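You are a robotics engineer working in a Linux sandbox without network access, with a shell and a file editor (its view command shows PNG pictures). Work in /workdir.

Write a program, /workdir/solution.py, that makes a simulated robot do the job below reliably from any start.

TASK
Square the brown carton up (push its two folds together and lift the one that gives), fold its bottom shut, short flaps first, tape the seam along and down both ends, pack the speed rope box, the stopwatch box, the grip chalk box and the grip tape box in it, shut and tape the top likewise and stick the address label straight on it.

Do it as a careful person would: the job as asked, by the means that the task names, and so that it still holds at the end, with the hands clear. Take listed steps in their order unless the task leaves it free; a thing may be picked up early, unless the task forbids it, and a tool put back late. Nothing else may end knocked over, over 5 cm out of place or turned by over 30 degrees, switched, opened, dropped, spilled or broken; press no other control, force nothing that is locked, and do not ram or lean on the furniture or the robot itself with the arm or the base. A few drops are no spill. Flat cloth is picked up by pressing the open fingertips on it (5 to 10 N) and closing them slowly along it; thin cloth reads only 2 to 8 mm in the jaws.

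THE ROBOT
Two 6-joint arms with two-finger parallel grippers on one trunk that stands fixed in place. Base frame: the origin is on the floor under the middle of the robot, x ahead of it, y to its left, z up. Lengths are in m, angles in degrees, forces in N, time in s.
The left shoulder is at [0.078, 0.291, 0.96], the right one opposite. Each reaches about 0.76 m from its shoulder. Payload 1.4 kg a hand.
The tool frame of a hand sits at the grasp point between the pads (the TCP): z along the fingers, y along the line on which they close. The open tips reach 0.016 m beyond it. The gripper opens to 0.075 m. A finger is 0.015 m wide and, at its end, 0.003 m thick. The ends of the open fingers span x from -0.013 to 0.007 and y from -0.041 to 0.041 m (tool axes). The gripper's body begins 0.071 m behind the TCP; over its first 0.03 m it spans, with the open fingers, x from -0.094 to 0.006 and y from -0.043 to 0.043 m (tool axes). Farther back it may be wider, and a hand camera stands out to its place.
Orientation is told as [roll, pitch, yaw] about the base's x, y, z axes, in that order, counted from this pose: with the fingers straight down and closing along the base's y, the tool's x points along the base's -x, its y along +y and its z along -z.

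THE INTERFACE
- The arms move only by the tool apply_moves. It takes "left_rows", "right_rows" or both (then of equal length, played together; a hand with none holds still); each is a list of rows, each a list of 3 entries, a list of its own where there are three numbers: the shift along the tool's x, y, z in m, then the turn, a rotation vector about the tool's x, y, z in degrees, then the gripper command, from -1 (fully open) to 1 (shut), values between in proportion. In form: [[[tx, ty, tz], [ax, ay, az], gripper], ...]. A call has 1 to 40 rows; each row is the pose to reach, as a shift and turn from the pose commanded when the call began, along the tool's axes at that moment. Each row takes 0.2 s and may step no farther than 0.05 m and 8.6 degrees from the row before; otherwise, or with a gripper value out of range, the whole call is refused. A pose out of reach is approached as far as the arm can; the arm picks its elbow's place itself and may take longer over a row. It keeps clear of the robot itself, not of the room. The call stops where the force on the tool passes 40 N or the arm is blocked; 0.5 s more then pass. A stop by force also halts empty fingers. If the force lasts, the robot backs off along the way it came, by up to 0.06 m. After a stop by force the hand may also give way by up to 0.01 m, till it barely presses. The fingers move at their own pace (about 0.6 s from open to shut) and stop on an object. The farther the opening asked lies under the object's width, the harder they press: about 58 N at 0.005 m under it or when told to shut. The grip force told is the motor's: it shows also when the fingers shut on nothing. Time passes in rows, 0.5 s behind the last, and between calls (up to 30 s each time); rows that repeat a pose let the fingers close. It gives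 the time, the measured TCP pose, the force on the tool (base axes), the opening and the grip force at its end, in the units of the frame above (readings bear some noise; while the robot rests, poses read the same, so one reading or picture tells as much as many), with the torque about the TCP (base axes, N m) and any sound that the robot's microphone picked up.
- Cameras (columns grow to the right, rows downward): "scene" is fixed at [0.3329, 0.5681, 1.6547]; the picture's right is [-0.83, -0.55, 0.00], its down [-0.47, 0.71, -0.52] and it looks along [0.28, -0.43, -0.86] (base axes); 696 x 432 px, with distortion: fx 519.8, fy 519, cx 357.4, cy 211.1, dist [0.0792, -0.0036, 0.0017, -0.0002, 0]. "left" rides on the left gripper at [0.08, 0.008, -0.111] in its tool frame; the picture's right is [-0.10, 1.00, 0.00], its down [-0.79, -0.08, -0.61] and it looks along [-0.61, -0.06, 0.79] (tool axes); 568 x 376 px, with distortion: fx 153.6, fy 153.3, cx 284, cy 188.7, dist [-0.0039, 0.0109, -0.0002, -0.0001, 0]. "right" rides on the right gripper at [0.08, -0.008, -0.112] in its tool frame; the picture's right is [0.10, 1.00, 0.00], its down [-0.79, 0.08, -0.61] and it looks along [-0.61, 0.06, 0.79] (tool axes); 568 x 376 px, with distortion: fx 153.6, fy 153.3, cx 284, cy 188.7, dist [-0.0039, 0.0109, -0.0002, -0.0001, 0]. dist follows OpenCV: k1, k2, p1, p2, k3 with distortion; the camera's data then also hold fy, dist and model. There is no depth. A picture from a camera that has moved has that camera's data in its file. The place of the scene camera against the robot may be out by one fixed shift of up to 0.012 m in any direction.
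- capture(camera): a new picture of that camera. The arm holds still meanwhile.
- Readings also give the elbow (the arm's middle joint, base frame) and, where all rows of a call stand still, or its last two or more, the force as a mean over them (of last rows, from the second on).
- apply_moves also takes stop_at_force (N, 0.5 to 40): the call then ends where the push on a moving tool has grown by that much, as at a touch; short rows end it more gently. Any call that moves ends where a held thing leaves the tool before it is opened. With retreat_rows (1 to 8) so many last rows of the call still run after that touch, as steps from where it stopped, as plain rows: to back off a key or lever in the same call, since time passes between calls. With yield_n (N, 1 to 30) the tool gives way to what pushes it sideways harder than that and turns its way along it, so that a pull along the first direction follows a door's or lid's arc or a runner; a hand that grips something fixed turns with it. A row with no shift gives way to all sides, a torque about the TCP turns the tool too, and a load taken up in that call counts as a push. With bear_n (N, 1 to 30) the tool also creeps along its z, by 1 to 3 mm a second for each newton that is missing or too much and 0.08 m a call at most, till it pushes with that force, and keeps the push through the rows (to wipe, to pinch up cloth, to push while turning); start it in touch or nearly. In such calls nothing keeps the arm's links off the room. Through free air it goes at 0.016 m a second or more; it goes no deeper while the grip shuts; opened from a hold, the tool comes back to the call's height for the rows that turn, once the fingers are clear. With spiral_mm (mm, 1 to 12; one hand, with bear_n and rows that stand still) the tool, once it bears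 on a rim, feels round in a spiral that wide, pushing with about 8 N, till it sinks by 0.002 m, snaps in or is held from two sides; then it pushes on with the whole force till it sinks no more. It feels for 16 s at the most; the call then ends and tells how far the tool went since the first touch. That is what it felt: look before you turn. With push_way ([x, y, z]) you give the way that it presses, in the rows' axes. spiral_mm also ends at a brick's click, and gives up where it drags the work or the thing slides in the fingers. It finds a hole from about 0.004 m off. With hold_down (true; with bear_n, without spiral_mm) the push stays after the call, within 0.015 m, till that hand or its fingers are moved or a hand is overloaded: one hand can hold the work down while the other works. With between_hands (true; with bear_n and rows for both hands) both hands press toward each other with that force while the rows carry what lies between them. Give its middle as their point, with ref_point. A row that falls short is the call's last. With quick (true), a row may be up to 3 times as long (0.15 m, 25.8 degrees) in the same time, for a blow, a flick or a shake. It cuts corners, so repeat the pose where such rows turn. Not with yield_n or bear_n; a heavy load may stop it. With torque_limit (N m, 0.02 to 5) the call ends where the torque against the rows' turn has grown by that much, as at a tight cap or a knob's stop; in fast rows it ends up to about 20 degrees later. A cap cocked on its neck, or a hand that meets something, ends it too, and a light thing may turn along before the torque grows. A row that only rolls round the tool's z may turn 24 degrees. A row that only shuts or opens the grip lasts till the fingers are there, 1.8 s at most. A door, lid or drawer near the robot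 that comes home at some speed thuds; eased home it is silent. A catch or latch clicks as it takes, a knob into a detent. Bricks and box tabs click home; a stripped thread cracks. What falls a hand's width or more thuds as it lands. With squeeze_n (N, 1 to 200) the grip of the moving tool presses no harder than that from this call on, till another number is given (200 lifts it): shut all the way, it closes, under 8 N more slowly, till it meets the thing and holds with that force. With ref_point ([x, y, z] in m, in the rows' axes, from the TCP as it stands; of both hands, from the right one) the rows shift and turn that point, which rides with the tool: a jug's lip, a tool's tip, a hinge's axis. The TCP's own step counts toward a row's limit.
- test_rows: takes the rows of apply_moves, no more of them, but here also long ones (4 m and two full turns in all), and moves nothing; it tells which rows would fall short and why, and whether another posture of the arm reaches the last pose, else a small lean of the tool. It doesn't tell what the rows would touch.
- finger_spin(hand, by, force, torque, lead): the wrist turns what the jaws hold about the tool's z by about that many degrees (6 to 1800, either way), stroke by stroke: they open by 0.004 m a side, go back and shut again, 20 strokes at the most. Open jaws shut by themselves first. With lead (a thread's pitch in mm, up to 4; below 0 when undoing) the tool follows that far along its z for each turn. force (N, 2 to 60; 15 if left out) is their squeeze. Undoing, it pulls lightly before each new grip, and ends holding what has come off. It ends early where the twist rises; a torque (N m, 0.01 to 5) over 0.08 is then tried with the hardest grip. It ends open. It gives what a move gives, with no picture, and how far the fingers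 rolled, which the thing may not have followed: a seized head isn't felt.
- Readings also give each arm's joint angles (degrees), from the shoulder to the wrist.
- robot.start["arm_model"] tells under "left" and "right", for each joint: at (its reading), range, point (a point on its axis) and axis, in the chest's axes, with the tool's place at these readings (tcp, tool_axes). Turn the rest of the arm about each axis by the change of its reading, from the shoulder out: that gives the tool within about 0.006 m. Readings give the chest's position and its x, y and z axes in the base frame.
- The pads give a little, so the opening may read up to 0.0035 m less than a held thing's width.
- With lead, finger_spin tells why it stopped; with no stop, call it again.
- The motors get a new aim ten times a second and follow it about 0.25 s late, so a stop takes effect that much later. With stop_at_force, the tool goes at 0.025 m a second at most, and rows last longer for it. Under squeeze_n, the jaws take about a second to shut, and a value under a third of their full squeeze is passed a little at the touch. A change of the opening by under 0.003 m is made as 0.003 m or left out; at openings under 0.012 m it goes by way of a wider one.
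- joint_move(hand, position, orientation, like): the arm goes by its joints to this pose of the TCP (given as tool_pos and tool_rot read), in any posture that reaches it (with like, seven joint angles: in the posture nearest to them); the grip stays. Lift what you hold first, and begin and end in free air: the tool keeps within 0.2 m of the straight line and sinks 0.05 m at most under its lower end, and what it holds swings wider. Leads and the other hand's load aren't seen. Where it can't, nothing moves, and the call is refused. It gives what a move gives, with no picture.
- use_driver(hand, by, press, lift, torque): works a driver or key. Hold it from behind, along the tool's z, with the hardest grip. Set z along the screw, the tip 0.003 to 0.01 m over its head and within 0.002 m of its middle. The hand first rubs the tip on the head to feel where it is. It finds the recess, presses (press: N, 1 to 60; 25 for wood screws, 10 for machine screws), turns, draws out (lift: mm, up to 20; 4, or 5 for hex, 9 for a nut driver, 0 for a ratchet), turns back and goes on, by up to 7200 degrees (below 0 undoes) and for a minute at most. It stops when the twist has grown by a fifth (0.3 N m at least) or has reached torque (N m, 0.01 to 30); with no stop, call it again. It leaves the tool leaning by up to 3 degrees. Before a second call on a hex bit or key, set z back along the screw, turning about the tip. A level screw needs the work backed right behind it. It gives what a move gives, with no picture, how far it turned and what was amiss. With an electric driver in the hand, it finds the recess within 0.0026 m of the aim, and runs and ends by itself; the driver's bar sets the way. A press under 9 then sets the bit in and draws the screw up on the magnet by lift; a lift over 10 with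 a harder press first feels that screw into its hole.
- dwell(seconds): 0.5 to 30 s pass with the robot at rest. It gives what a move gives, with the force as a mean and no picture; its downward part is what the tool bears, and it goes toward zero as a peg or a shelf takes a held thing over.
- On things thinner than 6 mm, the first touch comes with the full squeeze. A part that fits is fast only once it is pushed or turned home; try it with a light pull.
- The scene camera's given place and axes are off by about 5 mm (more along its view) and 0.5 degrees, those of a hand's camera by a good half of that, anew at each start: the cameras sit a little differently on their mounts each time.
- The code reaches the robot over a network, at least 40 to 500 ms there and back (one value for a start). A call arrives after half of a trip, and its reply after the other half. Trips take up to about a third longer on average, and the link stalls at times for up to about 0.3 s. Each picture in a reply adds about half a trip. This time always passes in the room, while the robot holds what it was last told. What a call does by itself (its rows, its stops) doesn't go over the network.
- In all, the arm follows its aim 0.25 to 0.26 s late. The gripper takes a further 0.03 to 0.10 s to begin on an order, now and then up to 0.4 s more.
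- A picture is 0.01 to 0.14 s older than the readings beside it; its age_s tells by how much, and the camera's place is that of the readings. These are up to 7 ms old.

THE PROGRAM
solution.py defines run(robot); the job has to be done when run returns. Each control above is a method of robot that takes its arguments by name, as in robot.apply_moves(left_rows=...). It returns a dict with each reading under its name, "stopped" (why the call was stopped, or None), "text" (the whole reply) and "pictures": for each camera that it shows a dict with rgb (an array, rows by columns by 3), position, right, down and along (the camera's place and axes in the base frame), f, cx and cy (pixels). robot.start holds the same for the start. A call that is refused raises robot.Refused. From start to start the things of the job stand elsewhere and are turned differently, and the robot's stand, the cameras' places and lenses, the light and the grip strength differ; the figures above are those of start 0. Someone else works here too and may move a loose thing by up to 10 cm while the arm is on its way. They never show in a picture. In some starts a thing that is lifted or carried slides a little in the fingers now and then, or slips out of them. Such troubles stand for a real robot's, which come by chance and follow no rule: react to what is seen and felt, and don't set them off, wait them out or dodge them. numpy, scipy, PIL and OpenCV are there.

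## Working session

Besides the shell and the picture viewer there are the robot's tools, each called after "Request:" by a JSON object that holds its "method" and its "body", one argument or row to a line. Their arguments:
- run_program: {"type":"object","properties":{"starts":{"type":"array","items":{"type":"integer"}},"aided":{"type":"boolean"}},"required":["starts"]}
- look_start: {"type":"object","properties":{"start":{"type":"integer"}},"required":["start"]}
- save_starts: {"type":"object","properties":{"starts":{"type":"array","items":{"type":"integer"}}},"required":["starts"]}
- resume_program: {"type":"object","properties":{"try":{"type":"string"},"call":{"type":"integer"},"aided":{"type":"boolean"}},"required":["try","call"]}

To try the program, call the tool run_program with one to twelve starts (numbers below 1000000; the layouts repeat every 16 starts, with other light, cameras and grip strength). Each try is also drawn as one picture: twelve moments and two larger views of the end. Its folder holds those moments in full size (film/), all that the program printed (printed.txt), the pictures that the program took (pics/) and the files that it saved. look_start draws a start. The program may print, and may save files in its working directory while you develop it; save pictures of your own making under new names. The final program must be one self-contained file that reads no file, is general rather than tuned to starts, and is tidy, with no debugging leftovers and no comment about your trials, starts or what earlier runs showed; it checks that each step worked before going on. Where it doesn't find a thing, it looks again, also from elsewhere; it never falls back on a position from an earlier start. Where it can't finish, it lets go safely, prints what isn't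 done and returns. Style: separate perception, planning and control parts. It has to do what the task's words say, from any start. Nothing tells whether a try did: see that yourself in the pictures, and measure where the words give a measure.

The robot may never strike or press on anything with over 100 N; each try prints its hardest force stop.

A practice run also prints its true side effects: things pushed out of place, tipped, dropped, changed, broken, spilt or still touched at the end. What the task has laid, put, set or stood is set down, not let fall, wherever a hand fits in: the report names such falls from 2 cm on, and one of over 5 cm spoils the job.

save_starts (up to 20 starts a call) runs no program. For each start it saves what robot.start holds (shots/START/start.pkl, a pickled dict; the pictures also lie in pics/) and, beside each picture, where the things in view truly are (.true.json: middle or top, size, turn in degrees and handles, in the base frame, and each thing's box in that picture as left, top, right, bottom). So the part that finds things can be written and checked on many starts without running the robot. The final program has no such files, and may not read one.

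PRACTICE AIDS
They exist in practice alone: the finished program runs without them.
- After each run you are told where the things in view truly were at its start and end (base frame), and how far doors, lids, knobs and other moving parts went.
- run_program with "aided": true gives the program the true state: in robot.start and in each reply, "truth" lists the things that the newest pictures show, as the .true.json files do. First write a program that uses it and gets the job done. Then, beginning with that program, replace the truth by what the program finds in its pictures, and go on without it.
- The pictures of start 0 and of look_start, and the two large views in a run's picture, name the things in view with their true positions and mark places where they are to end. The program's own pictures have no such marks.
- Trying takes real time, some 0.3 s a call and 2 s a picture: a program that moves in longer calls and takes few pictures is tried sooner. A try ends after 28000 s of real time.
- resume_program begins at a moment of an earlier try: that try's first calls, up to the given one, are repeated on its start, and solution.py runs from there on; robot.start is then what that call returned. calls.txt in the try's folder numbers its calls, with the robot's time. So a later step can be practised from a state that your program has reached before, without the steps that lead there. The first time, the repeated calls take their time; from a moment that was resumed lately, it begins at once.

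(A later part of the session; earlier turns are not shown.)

```bash
cd /workdir; ls; ls dev dev/src; wc -l dev/src/*
```

```text
dev
pics
runs
shots
solution.py
start0
v
dev:
__pycache__
an1.py
an10.py
an11.py
an12.py
an13.py
an14.py
an15.py
an16.py
an17.py
an18.py
an19.py
an2.py
an20.py
an21.py
an22.py
an23.py
an24.py
an25.py
an26.py
an27.py
an28.py
an29.py
an3.py
an30.py
an31.py
an32.py
an4.py
an5.py
an6.py
an7.py
an8.py
an9.py
an_bo.py
an_m.py
an_rt.py
b1.py
b10.py
b11.py
b12.py
b13.py
b14.py
b15.py
b16.py
b2.py
b3.py
b4.py
b5.py
b6.py
b7.py
b8.py
b9.py
c1.py
c2.py
cal
cb.py
de.py
dk.py
dk_old.py
dr.py
e1.py
e2.py
e20.py
e21.py
e22.py
e23.py
e3.py
e4.py
e5.py
ed.py
errs.py
f1.py
f2.py
f3.py
f4.py
f5.py
f6.py
f7.py
f8.py
fl.py
g1.py
g2.py
g3.py
g4.py
g5.py
g6.py
g7.py
g8.py
h1.py
hist.py
hooks.py
ib.py
ih.py
ih2.py
kin0.py
kit.py
lk.py
lk2.py
m.sh
m1.out
m2.out
mock.out
mock.py
p.sh
pb.py
probeS.pkl
px.py
px2.py
q.py
q2.py
r.sh
set1.txt
sh.py
src
src_old
sv.py
t.py
tr.sh
vs.py
why.py
x.py

dev/src:
00_geometry.py
05_models.py
08_seeing.py
10_calibration.py
12_tracking.py
20_gestures.py
25_planning.py
30_control.py
35_worker.py
40_skills.py
60_job.py
   255 dev/src/00_geometry.py
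   326 dev/src/05_models.py
   353 dev/src/08_seeing.py
   171 dev/src/10_calibration.py
   111 dev/src/12_tracking.py
   389 dev/src/20_gestures.py
   253 dev/src/25_planning.py
   248 dev/src/30_control.py
   319 dev/src/35_worker.py
   887 dev/src/40_skills.py
    21 dev/src/60_job.py
  3333 total
```

```bash
cd /workdir/dev; cat hooks.py; cat src/60_job.py
```

```text
"""tracing, checkpoints and truth for real runs. solution.py: from hooks import *; def run(robot): full(robot)"""
import sys,zlib,inspect,traceback; sys.path.insert(0,'/workdir/dev')
from dk import *
from sv import gauge
from scipy.optimize import least_squares
class S: n=0; TR={}; G=Pose(FREE); top=False; depth=0; w=None; aid=False; log=None; looks=0; verbose=False
def say(*a):
    if S.log is None: S.log=open('trace.txt','a')
    print(*a,file=S.log,flush=True)
def note(o):
    for t in o.get('truth',[]): S.TR[t['name'].replace('brown carton','C')]=dict(t,n=S.n)
_call=Hands.call
def call(s,control,**k):
    try: o=_call(s,control,**k)
    except s.robot.Refused as e: S.n+=1; say('   !! REFUSED',S.n,control,e); raise
    S.n+=1; note(o)
    extra=[l for l in o["text"].split("\n") if l and not l.startswith(('left_','right_','chest','clock','taken','stops so far')) and 'joints allow' not in l]
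    if extra or o.get('stopped'): say('   !!',S.n,control,o.get('stopped'),str(extra)[:300])
    if control=='apply_moves':
        f=sys._getframe(1)
        while f and not f.f_code.co_filename.endswith('40_skills.py'): f=f.f_back
        who=f'{f.f_code.co_name}:{f.f_lineno}' if f else '?'
        with open('moves.txt','a') as g:
            print(S.n,f"{s.reading['clock']:.0f}s",who,*[f"{h[0]} lag{np.round(s.lag(h)*1e3).astype(int)} F{np.round(s.exerted(h)).astype(int)} w{s.opening(h)*1e3:.1f}" for h in HANDS if h+'_rows' in k],brief(),file=g)
    return o
Hands.call=call
def fresh(): return {k:t for k,t in S.TR.items() if t['n']==S.n}
def true_gun_in_hand(w):
    t=fresh().get('red tape gun'); c=w and w.cargo.get('right')
    if not t or not c or c.name!='tape gun': return None
    tool=w.hands.pose('right'); P=tool@c.thing.pose; a,b=P.local(S.G.at(t['centre'])),P.local(S.G.at(t['handles'][0])); d=a-b
    return c.thing.but(pose=c.thing.pose@Pose((a[0]+0.002,0,a[2]-0.002),ry(-atand(d[2],d[0]))))
def gun_text():
    g=true_gun_in_hand(S.w)
    if not g: return ''
    d=GUN_TAPING_GRASP@g.pose if abs(g.pose.R[1,1]-GUN_TAPING_GRASP.R[1,1])<1 else GUN_CARRYING_GRASP@g.pose
    return f" gun{np.round((d.at(GUN_TAPING_GRASP.p)-GUN_TAPING_GRASP.p)*1e3).astype(int)} r{rotvec(d.R)[1]:.0f} t{fresh()['red tape gun']['tilt']} "
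def brief():
    T=fresh(); c=T.get('C')
    l=T.get('address label'); l=f"label{l['centre']} y{l['yaw']} t{l['tilt']} " if l and S.top and S.w and ('address label' in S.w.things or 'label' in str(inspect.stack(0)[4:9])) else ''
    return '| '+l+gun_text()+(f"{c['centre']} y{c['yaw']:.0f} t{c['tilt']} " if c else '')+' '.join(f"{''.join(w[0] for w in k.split()[1:])}={t['now']:.0f}" for k,t in sorted(T.items()) if 'now' in t and (('top' in k)==S.top or k=='C left wall'))
WALL={'right':0,'back':1,'left':2,'front':3}
def true_carton(est,T,G,top):
    if top: est=Carton(est.pose@Pose(FREE,ry(180)),180-est.shear)
    fl=[(WALL[k.split()[1]],1 if 'bottom' in k else -1,t) for k,t in T.items() if k.startswith('C ') and k.endswith('flap')]
    if len(fl)<2: return None
    sh=[t['now'] if 'back' not in k else 180-t['now'] for k,t in T.items() if k.startswith('C ') and k.endswith('wall')]
    shear=max(3.4,np.mean(sh)) if sh else est.shear
    def res(x,R0):
        c=Carton(Pose(est.pose.p+x[:3],rotation(x[3:]*500)@R0),shear); r=[]
        for w,e,t in fl:
            h=c.hinge(w); r+=[*(h.at(Z*c.HINGE[w]*(e-1))-G.at(t['pivot'])),*(0.05*(-e*h.R[:,0]-G.R@t['axis']))]
        return r
    best=min(((least_squares(res,np.zeros(6),args=(R0,)),R0) for R0 in (est.pose.R,rx(90)@est.pose.R,ry(90)@est.pose.R)),key=lambda a:a[0].cost); x,R0=best[0].x,best[1]
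    up=[np.nan]*4; lo=[np.nan]*4
    for w,e,t in fl: (up if e>0 else lo)[w]=t['now']
    c=Carton(Pose(est.pose.p+x[:3],rotation(x[3:]*500)@R0),shear,up,lo)
    if top: m=lambda a:[a[2],a[1],a[0],a[3]]; c=Carton(c.pose@Pose(FREE,ry(180)),180-shear,m(lo),m(up))
    return c.but(res=np.sqrt(2*best[0].cost/len(fl)))
def true_thing(name,est,T,G,top):
    if name=='carton': return true_carton(est,T,G,top)
    t=T.get({'tape gun':'red tape gun','label feeder':'address label'}.get(name,name))
    if t is None: return None
    P=G@Pose(t['centre'],rz(t['yaw']))
    if name=='label feeder': P=P@Pose(FREE,rz(90))@Pose((0.044,0,-0.0385))
    if name=='address label': P=P@Pose(FREE,rz(90))
    if name in Box.KINDS or name=='address label':
        if abs(wrap(P.yaw-est.pose.yaw))>90: P=P@Pose(FREE,rz(180))
    if name in Box.KINDS:
        size=Box.KINDS[name][1]; est=est.but(size=size[[0,2,1]] if 60<t['tilt']<120 else size)
    return est.but(pose=P,tilt=t['tilt'])
def tell(t):
    s=f"({t.pose.p[0]:.3f},{t.pose.p[1]:.3f},{t.pose.p[2]:.3f}) y{t.pose.yaw:.0f}"
    if isinstance(t,Carton): s+=f" zz{t.pose.R[2,2]:.1f} sh{t.shear:.0f} up["+' '.join(f'{a:.0f}' for a in t.upper)+']'
    return s
def compare(f,t):
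    if t is None: return 'no truth'
    d=(f.pose.p-t.pose.p)*1e3; r=rotvec(f.pose.R@t.pose.R.T); s=f"ERR {d[0]:.0f},{d[1]:.0f},{d[2]:.0f} y{r[2]:.1f} t{np.hypot(*r[:2]):.0f}"
    if isinstance(f,Carton): s+=f" sh{f.shear-t.shear:.0f} up["+' '.join(f'{a-b:.0f}' for a,b in zip(f.upper,t.upper))+']'
    elif t.tilt: s+=f' TILT {t.tilt}'
    if isinstance(f,Box) and f.size[1]!=t.size[1]: s+=' WRONGFORM'
    return s
def dump(kind,*a):
    os.makedirs('looks',exist_ok=True)
    def strip(o):
        if isinstance(o,View): o=copy.copy(o); o.cache={}
        return [strip(x) for x in o] if type(o) is list else o
    open(f'looks/{S.n:04}_{kind}.pkl','wb').write(zlib.compress(pickle.dumps(([strip(x) for x in a],fresh_all(),S.G,S.top)),1))
def fresh_all(): return {k:t for k,t in S.TR.items() if t['n']>=S.moved}
S.moved=0
_send=Hands.send
def send(s,*a):
    try: return _send(s,*a)
    finally:
        if any(s.push[h].any() for h in HANDS) or S.w and (S.w.cargo or S.w.pinching): S.moved=S.n
Hands.send=send
def load(f): return pickle.loads(zlib.decompress(open(f,'rb').read()))
_identify=Worker.identify
def identify(w,name,guesses,views,*a):
    t0=time.process_time(); f=_identify(w,name,guesses,views,*a); dump('id',name,list(guesses),views,*a)
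    T=fresh_all(); t=true_thing(name,f or guesses[0],T,S.G,S.top)
    say(' '*S.depth+f"  ~{S.n} {name} {len(views)}v",'NOT FOUND' if f is None else f"{tell(f)} sup{f.support:.2f} {compare(f,t)}",f'{time.process_time()-t0:.1f}s','' if f or not t else 'true '+tell(t))
    if S.aid and t is not None:
        g=f or guesses[0]
        if name=='carton': t=t.but(upper=tuple(b if np.isnan(a) else min(a,90) for a,b in zip(t.upper,g.upper)),lower=g.lower,pose=g.put(*t.pose.p[:2],g.pose.yaw-rotvec(g.pose.R@t.pose.R.T)[2]).pose)
        return t
    return f
Worker.identify=identify
_cargo=Worker.check_cargo
def check_cargo(w,hand,views):
    c=w.cargo[hand]; tool=w.hands.pose(hand); before=c.thing; dump('cargo',c.name,c.thing,tool,views,w.in_sight(c.name))
    try:
        g=_cargo(w,hand,views); t=S.aid and true_gun_in_hand(w)
        if t: say('      true gun vs fit',np.round(c.thing.pose.local(t.pose.p)*1e3),np.round(rotvec(c.thing.pose.R.T@t.pose.R))); c.thing=t; g=c.grasp
        return g
    finally:
        t=fresh_all().get({'tape gun':'red tape gun'}.get(c.name,c.name)); d=c.thing.pose.p-before.pose.p
        say(' '*S.depth+f"  ~{S.n} cargo {c.name} moved {np.round(d*1e3)} {np.round(rotvec(c.thing.pose.R@before.pose.R.T))} sup{getattr(c.thing,'support',0):.2f}",
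            '' if not t else f"ERR(tool) {np.round((c.thing.pose.p-tool.local(S.G.at(t['centre'])))*1e3)} tilt {t['tilt']} mine {math.degrees(math.acos(np.clip((tool@c.thing.pose).R[2,2],-1,1))):.0f}")
Worker.check_cargo=check_cargo
for _n in ('judge_tape','judge_inside'):
    def _w(f,n):
        def g(w,*a):
            dump(n,*a); r=f(w,*a); say(' '*S.depth+f'  ~{S.n} {n}','' if type(r) is dict else r); return r
        return g
    if hasattr(Worker,_n): setattr(Worker,_n,_w(getattr(Worker,_n),_n))
_inside=Worker.judge_inside
def true_contents(carton,packed,T,G,top):
    c=true_carton(carton,T,G,top); c=carton if c is None else c; out={}
    for n,b in packed.items():
        t=true_thing(n,b.but(pose=c.pose@b.pose),T,G,top); out[n]=t and t.but(pose=c.pose.inverse()@t.pose)
    return out
def judge_inside(w,carton,view,packed):
    r=_inside(w,carton,view,packed); t=true_contents(carton,packed,fresh_all(),S.G,S.top)
    for n in r: say(' '*S.depth+'     ',n,tell(r[n]),t[n] and compare(r[n],t[n]),t[n] and tell(t[n]))
    return {n:t[n].but(filled=1) if t[n] else r[n] for n in r} if S.aid else r
Worker.judge_inside=judge_inside
_stock=Worker.stock
def stock(w,views):
    dump('stock',views,w.hands.arms); _stock(w,views)
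    pickle.dump(w.lens,open('lens.pkl','wb')); W=w.things
    if 'C' in S.TR:
        o=things(S.TR); o['tape gun']=o.get('gun'); o['label feeder']=o.get('feeder'); N_=[n for n in ['carton','tape gun',*Box.KINDS] if W.get(n) and o.get(n)]
        S.G=gauge([W[n] for n in N_],[o[n] for n in N_])
        for n,f in W.items(): say('   ',n,f and tell(f),compare(f,true_thing(n,f,S.TR,S.G,False)) if f and o.get(n) else '')
Worker.stock=stock
def checkpoint(w,name):
    H=w.hands; keep=H.robot,H.reading,w.lens; H.robot=None; H.reading={k:v for k,v in H.reading.items() if k not in('pictures','truth')}; w.lens=None
    with open('states.pkl','ab') as f: pickle.dump((S.n,name,pickle.dumps((w,S.TR,S.G,S.top,S.moved))),f)
    H.robot,H.reading,w.lens=keep
def traced(f,name):
    @functools.wraps(f)
    def g(w,*a,**k):
        checkpoint(w,name); say(' '*S.depth+f"{S.n} {w.hands.reading['clock']:.0f}s {name}",*[x if isinstance(x,(str,int)) else tell(x) for x in a if isinstance(x,(str,int,Thing))]); S.depth+=1
        try: return f(w,*a,**k)
        except Failed as e: say(' '*S.depth+f'{S.n} FAILED in {name}: {e}'); raise
        finally: S.depth-=1
    return g
QUIET={'spring_back','holding_force','mat_front','mat_right','glide_poses','box_at','look_at_flaps','sealing_place','tumbling_place','take_by_the_sides','leave_the_sides','bring'}
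for n,f in list(sol.__dict__.items()):
    if inspect.isfunction(f) and f.__code__.co_filename.endswith('40_skills.py') and f.__code__.co_varnames[:1]==('worker',) and n not in QUIET and not n.endswith('_needs'):
        sol.__dict__[n]=globals()[n]=traced(f,n)
for n in ('recover','finish','survey'): setattr(Worker,n,traced(getattr(Worker,n),n))
sol.STEPS=tuple((a,getattr(sol,f.__name__,None) or getattr(Worker,f.__name__)) for a,f in sol.STEPS)
_turned=sol.turn_over
def _print(*a): say('   PRINT',*a)
sol.print=lambda *a:(print(*a),_print(*a))
_to=sol.turned_over
def _turned_over(c):
    if sys._getframe(1).f_code.co_name=='turn_over': S.top=True
    return _to(c)
sol.turned_over=_turned_over
def restore(run,n,name=None):
    d=sorted(glob.glob(f'/workdir/runs/{run}*'))[-1]; f=open(d+'/states.pkl','rb')
    while True:
        k,nm,b=pickle.load(f)
        if k==n and name in(None,nm): break
    w,S.TR,S.G,S.top,S.moved=pickle.loads(b); S.n=n; S.w=w; w.lens=pickle.load(open(d+'/lens.pkl','rb'))
    return w
def resume(robot,run,n,name=None):
    w=restore(run,n,name); H=w.hands; H.robot=robot; pickle.dump(w.lens,open('lens.pkl','wb'))
    if 'left_tool_pos' in robot.start:
        gap=max(H.read_pose(h).gap(Pose(robot.start[h+'_tool_pos'],from_rpy(*robot.start[h+'_tool_rot'])))[0] for h in HANDS)
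        assert gap<0.004,f'wrong call {gap}'
    return w
def steps(w,first=0,last=99,before=None):
    try:
        if before: before()
        for what,step in sol.STEPS[first:last]: step(w)
        print('DONE')
    except (Failed,w.hands.robot.Refused) as e: sol.print('STOPPED',e); return
    except Exception: say(traceback.format_exc()); raise
    if last>=len(sol.STEPS): w.finish()
    else: checkpoint(w,'end'); say(S.n,'end')
def begin(robot):
    note(robot.start); S.w=Worker(robot); return S.w
def full(robot,last=99): steps(begin(robot),0,last)
def unmask(views):
    """dumps up to run 103 bear a mask that was too large"""
    for v in views:
        if v.hidden.mean()<0.33: continue
        arm=Arm(v.name)
        arm.mount=S.mounts[v.name]; left=np.arange(v.hidden.shape[1])>330
        ms=[gripper_mask(v,arm,o) for o in np.linspace(0,0.075,16)]; m=min(ms,key=lambda m:(m!=v.hidden)[:330,left].sum())
        v.clear_to=np.where(m,0,np.where(v.hidden,9,v.clear_to)).astype(np.float32); v.hidden=m
S.mounts={h:a.mount for h,a in pickle.load(open('/workdir/dev/cal/sw0.pkl','rb'))[1].items()}
_load=load
def load(f):
    d=_load(f)
    for x in d[0]:
        if type(x) is list and x and isinstance(x[0],View): unmask(x)
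    return d


# =====================================================================================
# The job as a whole
# =====================================================================================

STEPS = (("finding the things", Worker.survey), ("squaring the carton up", square_up), ("folding the bottom shut", fold_bottom),
         ("taping the bottom", tape_seam), ("turning the carton over", turn_over), ("packing the boxes", pack),
         ("folding the top shut", fold_top), ("taping the top", tape_seam), ("putting the tape gun back", return_gun),
         ("sticking the label on", stick_label))


def run(robot):
    worker = Worker(robot)
    for k, (_, step) in enumerate(STEPS):
        try:
            step(worker)
        except Exception as trouble:
            print(f"Stopped: {trouble}. Not done: {', '.join(what for what, _ in STEPS[k:])}.")
            break
    worker.finish()
```

```bash
cd /workdir/dev; cat src/40_skills.py | sed -n 1,335p
```

```text
# =====================================================================================
# The job: moving the carton about
# =====================================================================================

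UPSIDE_DOWN, UPRIGHT = MAT + 0.124, MAT + 0.05
SHUT_FLAPS = dict.fromkeys(range(4), 90)
ASIDE = 0.061


def mat_front(worker):
    return worker.things["mat"].pose.p[0] - MAT_SIZE[0] / 2


def mat_right(worker):
    return worker.things["mat"].pose.p[1] - MAT_SIZE[1] / 2


def bring(worker, wish, needs, move, turns=(0,), content=0.8):
    """Moves the carton, by move(worker, goal), until it stands about as well for needs(carton) as it can."""
    planner = worker.planner
    if planner.merit("carton", worker.carton, needs) > content:
        return
    goal = planner.station("carton", wish, needs, turns)
    best = planner.merit("carton", goal, needs)

    def there():
        distance, angle = worker.carton.pose.gap(goal.pose)
        return distance < 0.012 and angle < 3 or distance < 0.03 and angle < 7 and planner.merit("carton", worker.carton, needs) > best - 0.25

    try:
        worker.until(there, lambda: move(worker, goal), "move the carton", 5)
    except Failed:
        if planner.merit("carton", worker.carton, needs) < min(0, best - 0.5):
            raise


def glide_poses(worker, goal):
    """The carton's poses, closely spaced, on a free way to its goal."""
    path = [worker.carton.pose] + worker.planner.glide("carton", worker.carton, goal)
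    return [a.blend(b, t) for a, b in zip(path, path[1:]) for t in np.linspace(0, 1, 2 + int(a.gap(b)[1] / 6))[1:]]


def drag_flat(worker, goal):
    """Slides the flat carton under two fingertips, through 30 degrees at the most."""
    hands, start = worker.hands, worker.carton.pose
    poses = [pose for pose in glide_poses(worker, goal) if start.gap(pose)[1] < 31]
    across = rz(wrap(start.yaw - poses[-1].yaw) / 2) @ Y
    spots = {hand: start.local(start.p + 0.003 * Z - 0.085 * side * across) for hand, side in SIDE.items()}

    def pressing(pose, before=None):
        pulls = {hand: pose.at(spot) - (before or pose).at(spot) for hand, spot in spots.items()}
        return {hand: fingertip_on(hand, pose.at(spots[hand]), 2.2 * pull / (np.linalg.norm(pull) + 0.001) - 4 * Z)
                for hand, pull in pulls.items()}

    worker.go(**shifted(pressing(start), 0.09 * Z))
    worker.confirm("carton", *HANDS)
    hands.together(shifted(pressing(start), 0.01 * Z), pressing(start), speed=0.06, rest=2)
    for before, pose in zip([start] + poses, poses):
        hands.together(pressing(before.blend(pose, 0.1), before), pressing(pose, before), speed=0.05, rest=0)
    hands.together(pressing(poses[-1]), shifted(pressing(poses[-1]), FREE), shifted(pressing(poses[-1]), 0.09 * Z), speed=0.08)
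    worker.look("carton", worker.carton.but(pose=poses[-1]), worker.carton)


def tow(worker, goal, holds, weight):
    """Draws the open carton by a flap, and takes some of its weight off the mat.

    Of the holds, each a hand and its pose_on(carton), it takes the first among those that get farthest."""
    hands, carton, way = worker.hands, worker.carton, glide_poses(worker, goal)

    def within_reach(hand, pose_on):
        def reached(pose):
            return all(hands.arms[hand].reaches(pose_on(carton.but(pose=pose + rise * Z))) > -3 for rise in (0, 0.01))
        return list(itertools.takewhile(reached, [carton.pose] + way))[1:]

    hand, pose_on = max(holds, key=lambda hold: len(within_reach(*hold)))
    poses = within_reach(hand, pose_on)
    if not poses:
        raise Failed("no flap is within reach")
    if hand not in worker.pinching:
        worker.pinch(hand, pose_on, 0.06 * Z, squeeze=50 if weight > Carton.WEIGHT else 30)
    worker.park(OTHER[hand])
    grasp, lift = carton.pose.inverse() @ hands.target(hand), 0.004 * Z * (weight > 0)
    hands.load[hand] = weight, grasp.local(FREE) * (weight <= Carton.WEIGHT)
    hands.move(hand, *[Way(pose @ grasp + lift, push=FREE) for pose in [carton.pose] + poses], speed=0.05, spin=20)
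    hands.load[hand] = None
    hands.move(hand, poses[-1] @ grasp, rest=2)
    worker.things["carton"] = carton.but(pose=poses[-1])
    worker.unpinch(hand, 0.06 * Z)
    worker.look("carton", worker.carton, carton)


def take_by_the_sides(worker, hold):
    """Brings both fingertips to the long walls; hold(force, gap) gives their waypoints."""
    hands = worker.hands
    worker.go(**shifted(hold(0, 0.04), 0.05 * Z))
    hands.together(hold(0, 0.015), speed=0.08)
    hands.together(hold(0, 0), hold(9, 0), speed=0.04, rest=2)


def leave_the_sides(worker, hold):
    worker.hands.load.update(left=None, right=None)
    worker.hands.together(hold(9, 0), hold(5, 0), hold(0, 0), hold(0, 0.03), speed=0.035)
    worker.hands.together(shifted(hold(0, 0.05), 0.06 * Z))


def side_hold(carton, force=0.0, gap=0.0):
    return by_the_sides(carton, carton.pose.p, -45, force, gap, 34)


def slide_by_the_sides(worker, goal):
    """Shifts the shut carton between two fingertips."""
    carton, poses = worker.carton, glide_poses(worker, goal)
    weight = carton.WEIGHT + sum(box.WEIGHT for box in worker.packed.values())
    take_by_the_sides(worker, functools.partial(side_hold, carton))
    worker.hands.load.update(left=(weight / 2, TIP), right=(weight / 2, TIP))
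    worker.hands.together(*[side_hold(carton.but(pose=pose + 0.005 * Z), 9) for pose in [carton.pose] + poses], speed=0.05, spin=20)
    worker.things["carton"] = goal
    leave_the_sides(worker, functools.partial(side_hold, goal))
    worker.look("carton", goal, carton)


# =====================================================================================
# The job: moving the boxes about
# =====================================================================================

def box_at(worker, name, x, y, yaw):
    box = worker.things[name]
    return box.but(pose=Pose((x, y, MAT + box.size[2] / 2), rz(yaw)))


def drag_box(worker, name, spot):
    """Draws a box that cannot be gripped where it lies toward a spot, with a fingertip on its top."""
    hands, box, plan = worker.hands, worker.things[name], worker.planner.drag(name, spot)
    if not plan:
        raise Failed(f"the {name} is out of reach")
    hand, touch, goal = plan
    back, shift = 0.04 * Z - 0.04 * (box.pose @ touch).R[:, 2], goal.pose.p - box.pose.p
    worker.go(**{hand: Way(box.pose @ touch, SHUT) + back})
    touch = Way(worker.confirm(name, hand).pose @ touch, SHUT)
    hands.move(hand, touch + 0.01 * Z, touch.pushing(-4 * Z), speed=0.05, rest=2)
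    hands.move(hand, Way(push=2.5 * unit(shift) - 4 * Z), touch.pose + shift, Way(push=FREE), speed=0.03)
    hands.move(hand, touch + (shift + 0.015 * Z), touch + (shift + back))
    worker.look(name, goal, box, hands=[hand])


def ferry(worker, name, spot):
    """Moves a box to this spot if one grasp will do for it, and else nearer."""
    planner, box = worker.planner, worker.things[name]
    holds = planner.box_holds(name)
    if not holds:
        return drag_box(worker, name, spot)

    def needs(hand, grasp):
        return lambda there: ([there], [{hand: Way(there.pose @ grasp.pose, grasp.jaws)}])

    def nearer(hand):
        grasp = next(grasp for _, holder, grasp in holds if holder == hand)
        x, y, _ = box.pose.blend(spot.pose, min(1, 0.24 / (box.pose.gap(spot.pose)[0] + 0.001))).p
        return hand, grasp, planner.station(name, box_at(worker, name, x, y, box.pose.yaw), needs(hand, grasp), (0, -20, 20, -40, 40), 0.18)

    for _, hand, grasp in holds:
        goal = max((spot, spot.varied(0, 0, 180)), key=lambda there: planner.merit(name, there, needs(hand, grasp)))
        if abs(grasp.pose.R[1, 1]) > 0.999 and planner.merit(name, goal, needs(hand, grasp)) > 0.4:
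            break
    else:
        hand, grasp, goal = min(map(nearer, sorted({hand for _, hand, _ in holds})), key=lambda move: move[2].pose.gap(spot.pose)[0])
    worker.pick(hand, name, grasp, box.size[1], 25)
    worker.carry(hand, goal, grasp.jaws)
    worker.look(name, hands=[hand], views=[worker.picture(hand)])


def shift_box(worker, name, spot, will_do, tries):
    """Ferries a box toward spot() until will_do(box)."""
    def done():
        return name in worker.packed or worker.things[name] and will_do(worker.things[name])

    worker.until(done, lambda: worker.put_back(*worker.cargo) if worker.cargo else ferry(worker, name, spot()), f"move the {name}", tries)


def make_room(worker, wish, needs, turns):
    """Moves boxes to the left if they keep the carton from a good place, or would be hard to reach behind it."""
    planner, middle = worker.planner, worker.things["mat"].pose.p[1]

    def at_hand(box):
        return box.pose.p[1] > middle and (box.pose.p[1] > 0.05 or any(hold[1] == "left" for hold in planner.box_holds(box.name)))

    behind = [name for name in Box.KINDS if not at_hand(worker.things[name])]
    for names in [behind] + [behind + [name] for name in Box.KINDS if name not in behind] + [list(Box.KINDS)]:
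        place = planner.without(*names).station("carton", wish, needs, turns)
        if planner.without(*names).merit("carton", place, needs) > 0.65:
            break
    room = planner.room_for(*needs(place))

    def aside(box):
        return [box], [{"left": Way(box.pose @ box_grasp(box, 0, 0.02, 0), WIDE, loose=True)}], room + (0, 0, 0, 0.01)

    def spot(name):
        x, y, _ = worker.things[name].pose.p
        wish = box_at(worker, name, np.clip(x, 0.36, 0.52), max(y + 0.08, middle + 0.3), 0)
        return planner.station(name, wish, aside, (0, 30, -30, 60, -60, 90), 0.18)

    def will_do(box):
        return at_hand(box) and clearance(room, Blocks(box.hull())) > 0.01

    for name in names:
        with contextlib.suppress(Failed):
            shift_box(worker, name, functools.partial(spot, name), will_do, 5)
        if worker.cargo:
            worker.put_back(*worker.cargo)


# =====================================================================================
# The job: squaring the carton up and standing it on its head
# =====================================================================================

def squaring_needs(carton):
    tube = carton.sheared(80, 3)
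    first, second = Squaring(carton), Squaring(tube)
    return [carton, carton.sheared(130, 3)], [first.around(True), first.raising(75), second.raising(95), {"right": second.overbending(135)},
                                              {"right": Erecting(tube, tube).approach()[0]}]


def take_by_the_folds(worker):
    hands = worker.hands
    worker.go(**shifted(Squaring(worker.carton).around(), 0.12 * Z))
    carton = worker.confirm("carton", *HANDS)
    squaring = Squaring(carton)
    hands.together(shifted(squaring.around(), 0.015 * Z))
    hands.settle(*HANDS)
    hands.together(shifted(squaring.around(), -0.002 * Z), squaring.around(pressed=True), speed=0.03, rest=2)
    squaring = Squaring(carton.but(pose=carton.pose - (0.007 + hands.lag("left") @ squaring.along) * squaring.along))
    hands.move("right", Way(push=-Z), squaring.fold(squaring.start, -Z), speed=0.03, rest=2)
    return squaring


def lead_fold(hands, squaring, start, goal, force=4.0, rest=1):
    shears = np.linspace(start, goal, 2 + int(abs(goal - start) / 4))[1:]
    hands.together(*[squaring.raising(shear, force) for shear in shears], speed=0.04, rest=rest)
    if np.linalg.norm(hands.lag("right")) > 0.028:
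        raise Failed("the fingers slipped off the folds")


def leave_the_fold(hands, squaring, start, goal):
    hands.move("right", *[squaring.fold(shear, gap=0.003) for shear in np.linspace(start, goal, 10)[1:]], speed=0.04)
    hands.move("right", Way(hands.target("right"), 0.045) + (0.02 * squaring.along + 0.03 * Z))


def break_open(worker):
    """While the carton only tilts and does not open, the fingertips stay as far apart as they were."""
    hands, squaring = worker.hands, take_by_the_folds(worker)
    lead, flat = functools.partial(lead_fold, hands, squaring), squaring.FLAT

    def span():
        return np.linalg.norm(hands.pose("left").at(TIP) - hands.pose("right").at(TIP))

    hands.together(*[squaring.raising(flat, force) for force in np.arange(2, 9, 0.5)], speed=0.04)
    for force in (15, 21, 27):
        lead(flat, flat, 9)
        squaring.floor -= (hands.lag("left") + hands.lag("right")) @ squaring.along / 2 * squaring.along
        lead(flat, flat, 9)
        wide = span()
        lead(flat, 10, 9)
        lead(10, 10, force, rest=3)
        lead(10, 38, force)
        if span() < wide - 0.01:
            lead(38, 78)
            leave_the_fold(hands, squaring, 78, 35)
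            break
        lead(38, flat, 8)
    else:
        lead(flat, flat, 0)
    hands.move("left", Way(push=FREE), squaring.stop(0.03) + 0.05 * Z)
    worker.look("carton", *worker.carton.sheared(30, 3).likely_upsets())


def overbend_folds(worker):
    """The creases keep more than half of their greatest bend."""
    hands, squaring = worker.hands, take_by_the_folds(worker)
    for start, goal in itertools.pairwise(np.linspace(squaring.start, 95, 3)):
        lead_fold(hands, squaring, start, goal)
    hands.move("right", squaring.overbending(100), speed=0.04, rest=3)
    hands.move("left", Way(push=FREE), squaring.stop(0.06) + 0.07 * Z, squaring.stop(0.16) + 0.18 * Z)
    hands.move("right", *[squaring.overbending(shear) for shear in np.linspace(100, 136, 8)[1:]], speed=0.04, rest=6)
    leave_the_fold(hands, squaring, 136, 88)
    worker.look("carton", *worker.carton.sheared(80, 3).likely_upsets())


def creasing_needs(lying, standing):
    erecting = Erecting(lying, standing)
    moments = [{"right": way} for way in erecting.ways()[2::2]]
    for hand, side in SIDE.items():
        holder = Way(side_pinch(standing, OTHER[hand], 2 + side), SHUT)
        moments += [{hand: short_flap_push(standing, hand, aside).way(angle, 0, *off), OTHER[hand]: holder}
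                    for aside, angle, *off in ((0, 0, 0.06, 0.04), (ASIDE, 5), (ASIDE, 45), (0, 60), (0, 140))]
    return [standing, erecting.tilted(33, 1, 0)], moments


def stand_on_its_head(worker):
    hands, lying = worker.hands, worker.carton
    wish = Carton(Pose((max(0.455, mat_front(worker) + 0.075), -0.06, UPSIDE_DOWN), rz(-90)), lying.shear)
    standing = worker.planner.station("carton", wish, functools.partial(creasing_needs, lying), (0, -8, 8, 16))
    erecting = Erecting(lying, standing)
    worker.park("left")
    worker.go(right=erecting.approach()[0])
    hands.move("right", *erecting.approach()[1:], speed=0.05, rest=2)
    worker.close_on_flap("right", 8, 0.045)
    hands.load["right"] = 0.7, FREE
    hands.move("right", *erecting.ways()[:2], speed=0.06)
    worker.close_on_flap("right", 20, 0.03)
    hands.move("right", *erecting.ways()[2:], speed=0.08, rest=2)
    hands.load["right"] = None
    hands.move("right", Way(), rest=2)
    worker.look("carton", standing, lying)


def square_up(worker):
    flat, turns = worker.carton, (0, -10, 10, -20, 20)
    wish = flat.varied(0, 0, wrap(-90 - flat.pose.yaw) * 0.7)
    make_room(worker, wish, squaring_needs, turns)

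    def act():
        if worker.carton.shear < 15:
            bring(worker, wish, squaring_needs, drag_flat, turns, 0.6)
            break_open(worker)
        else:
            (overbend_folds if worker.carton.shear < 66 else stand_on_its_head)(worker)

    worker.until(lambda: worker.carton.stands(), act, "square the carton up", 14)


# =====================================================================================
# The job: folding the flaps
# =====================================================================================
```

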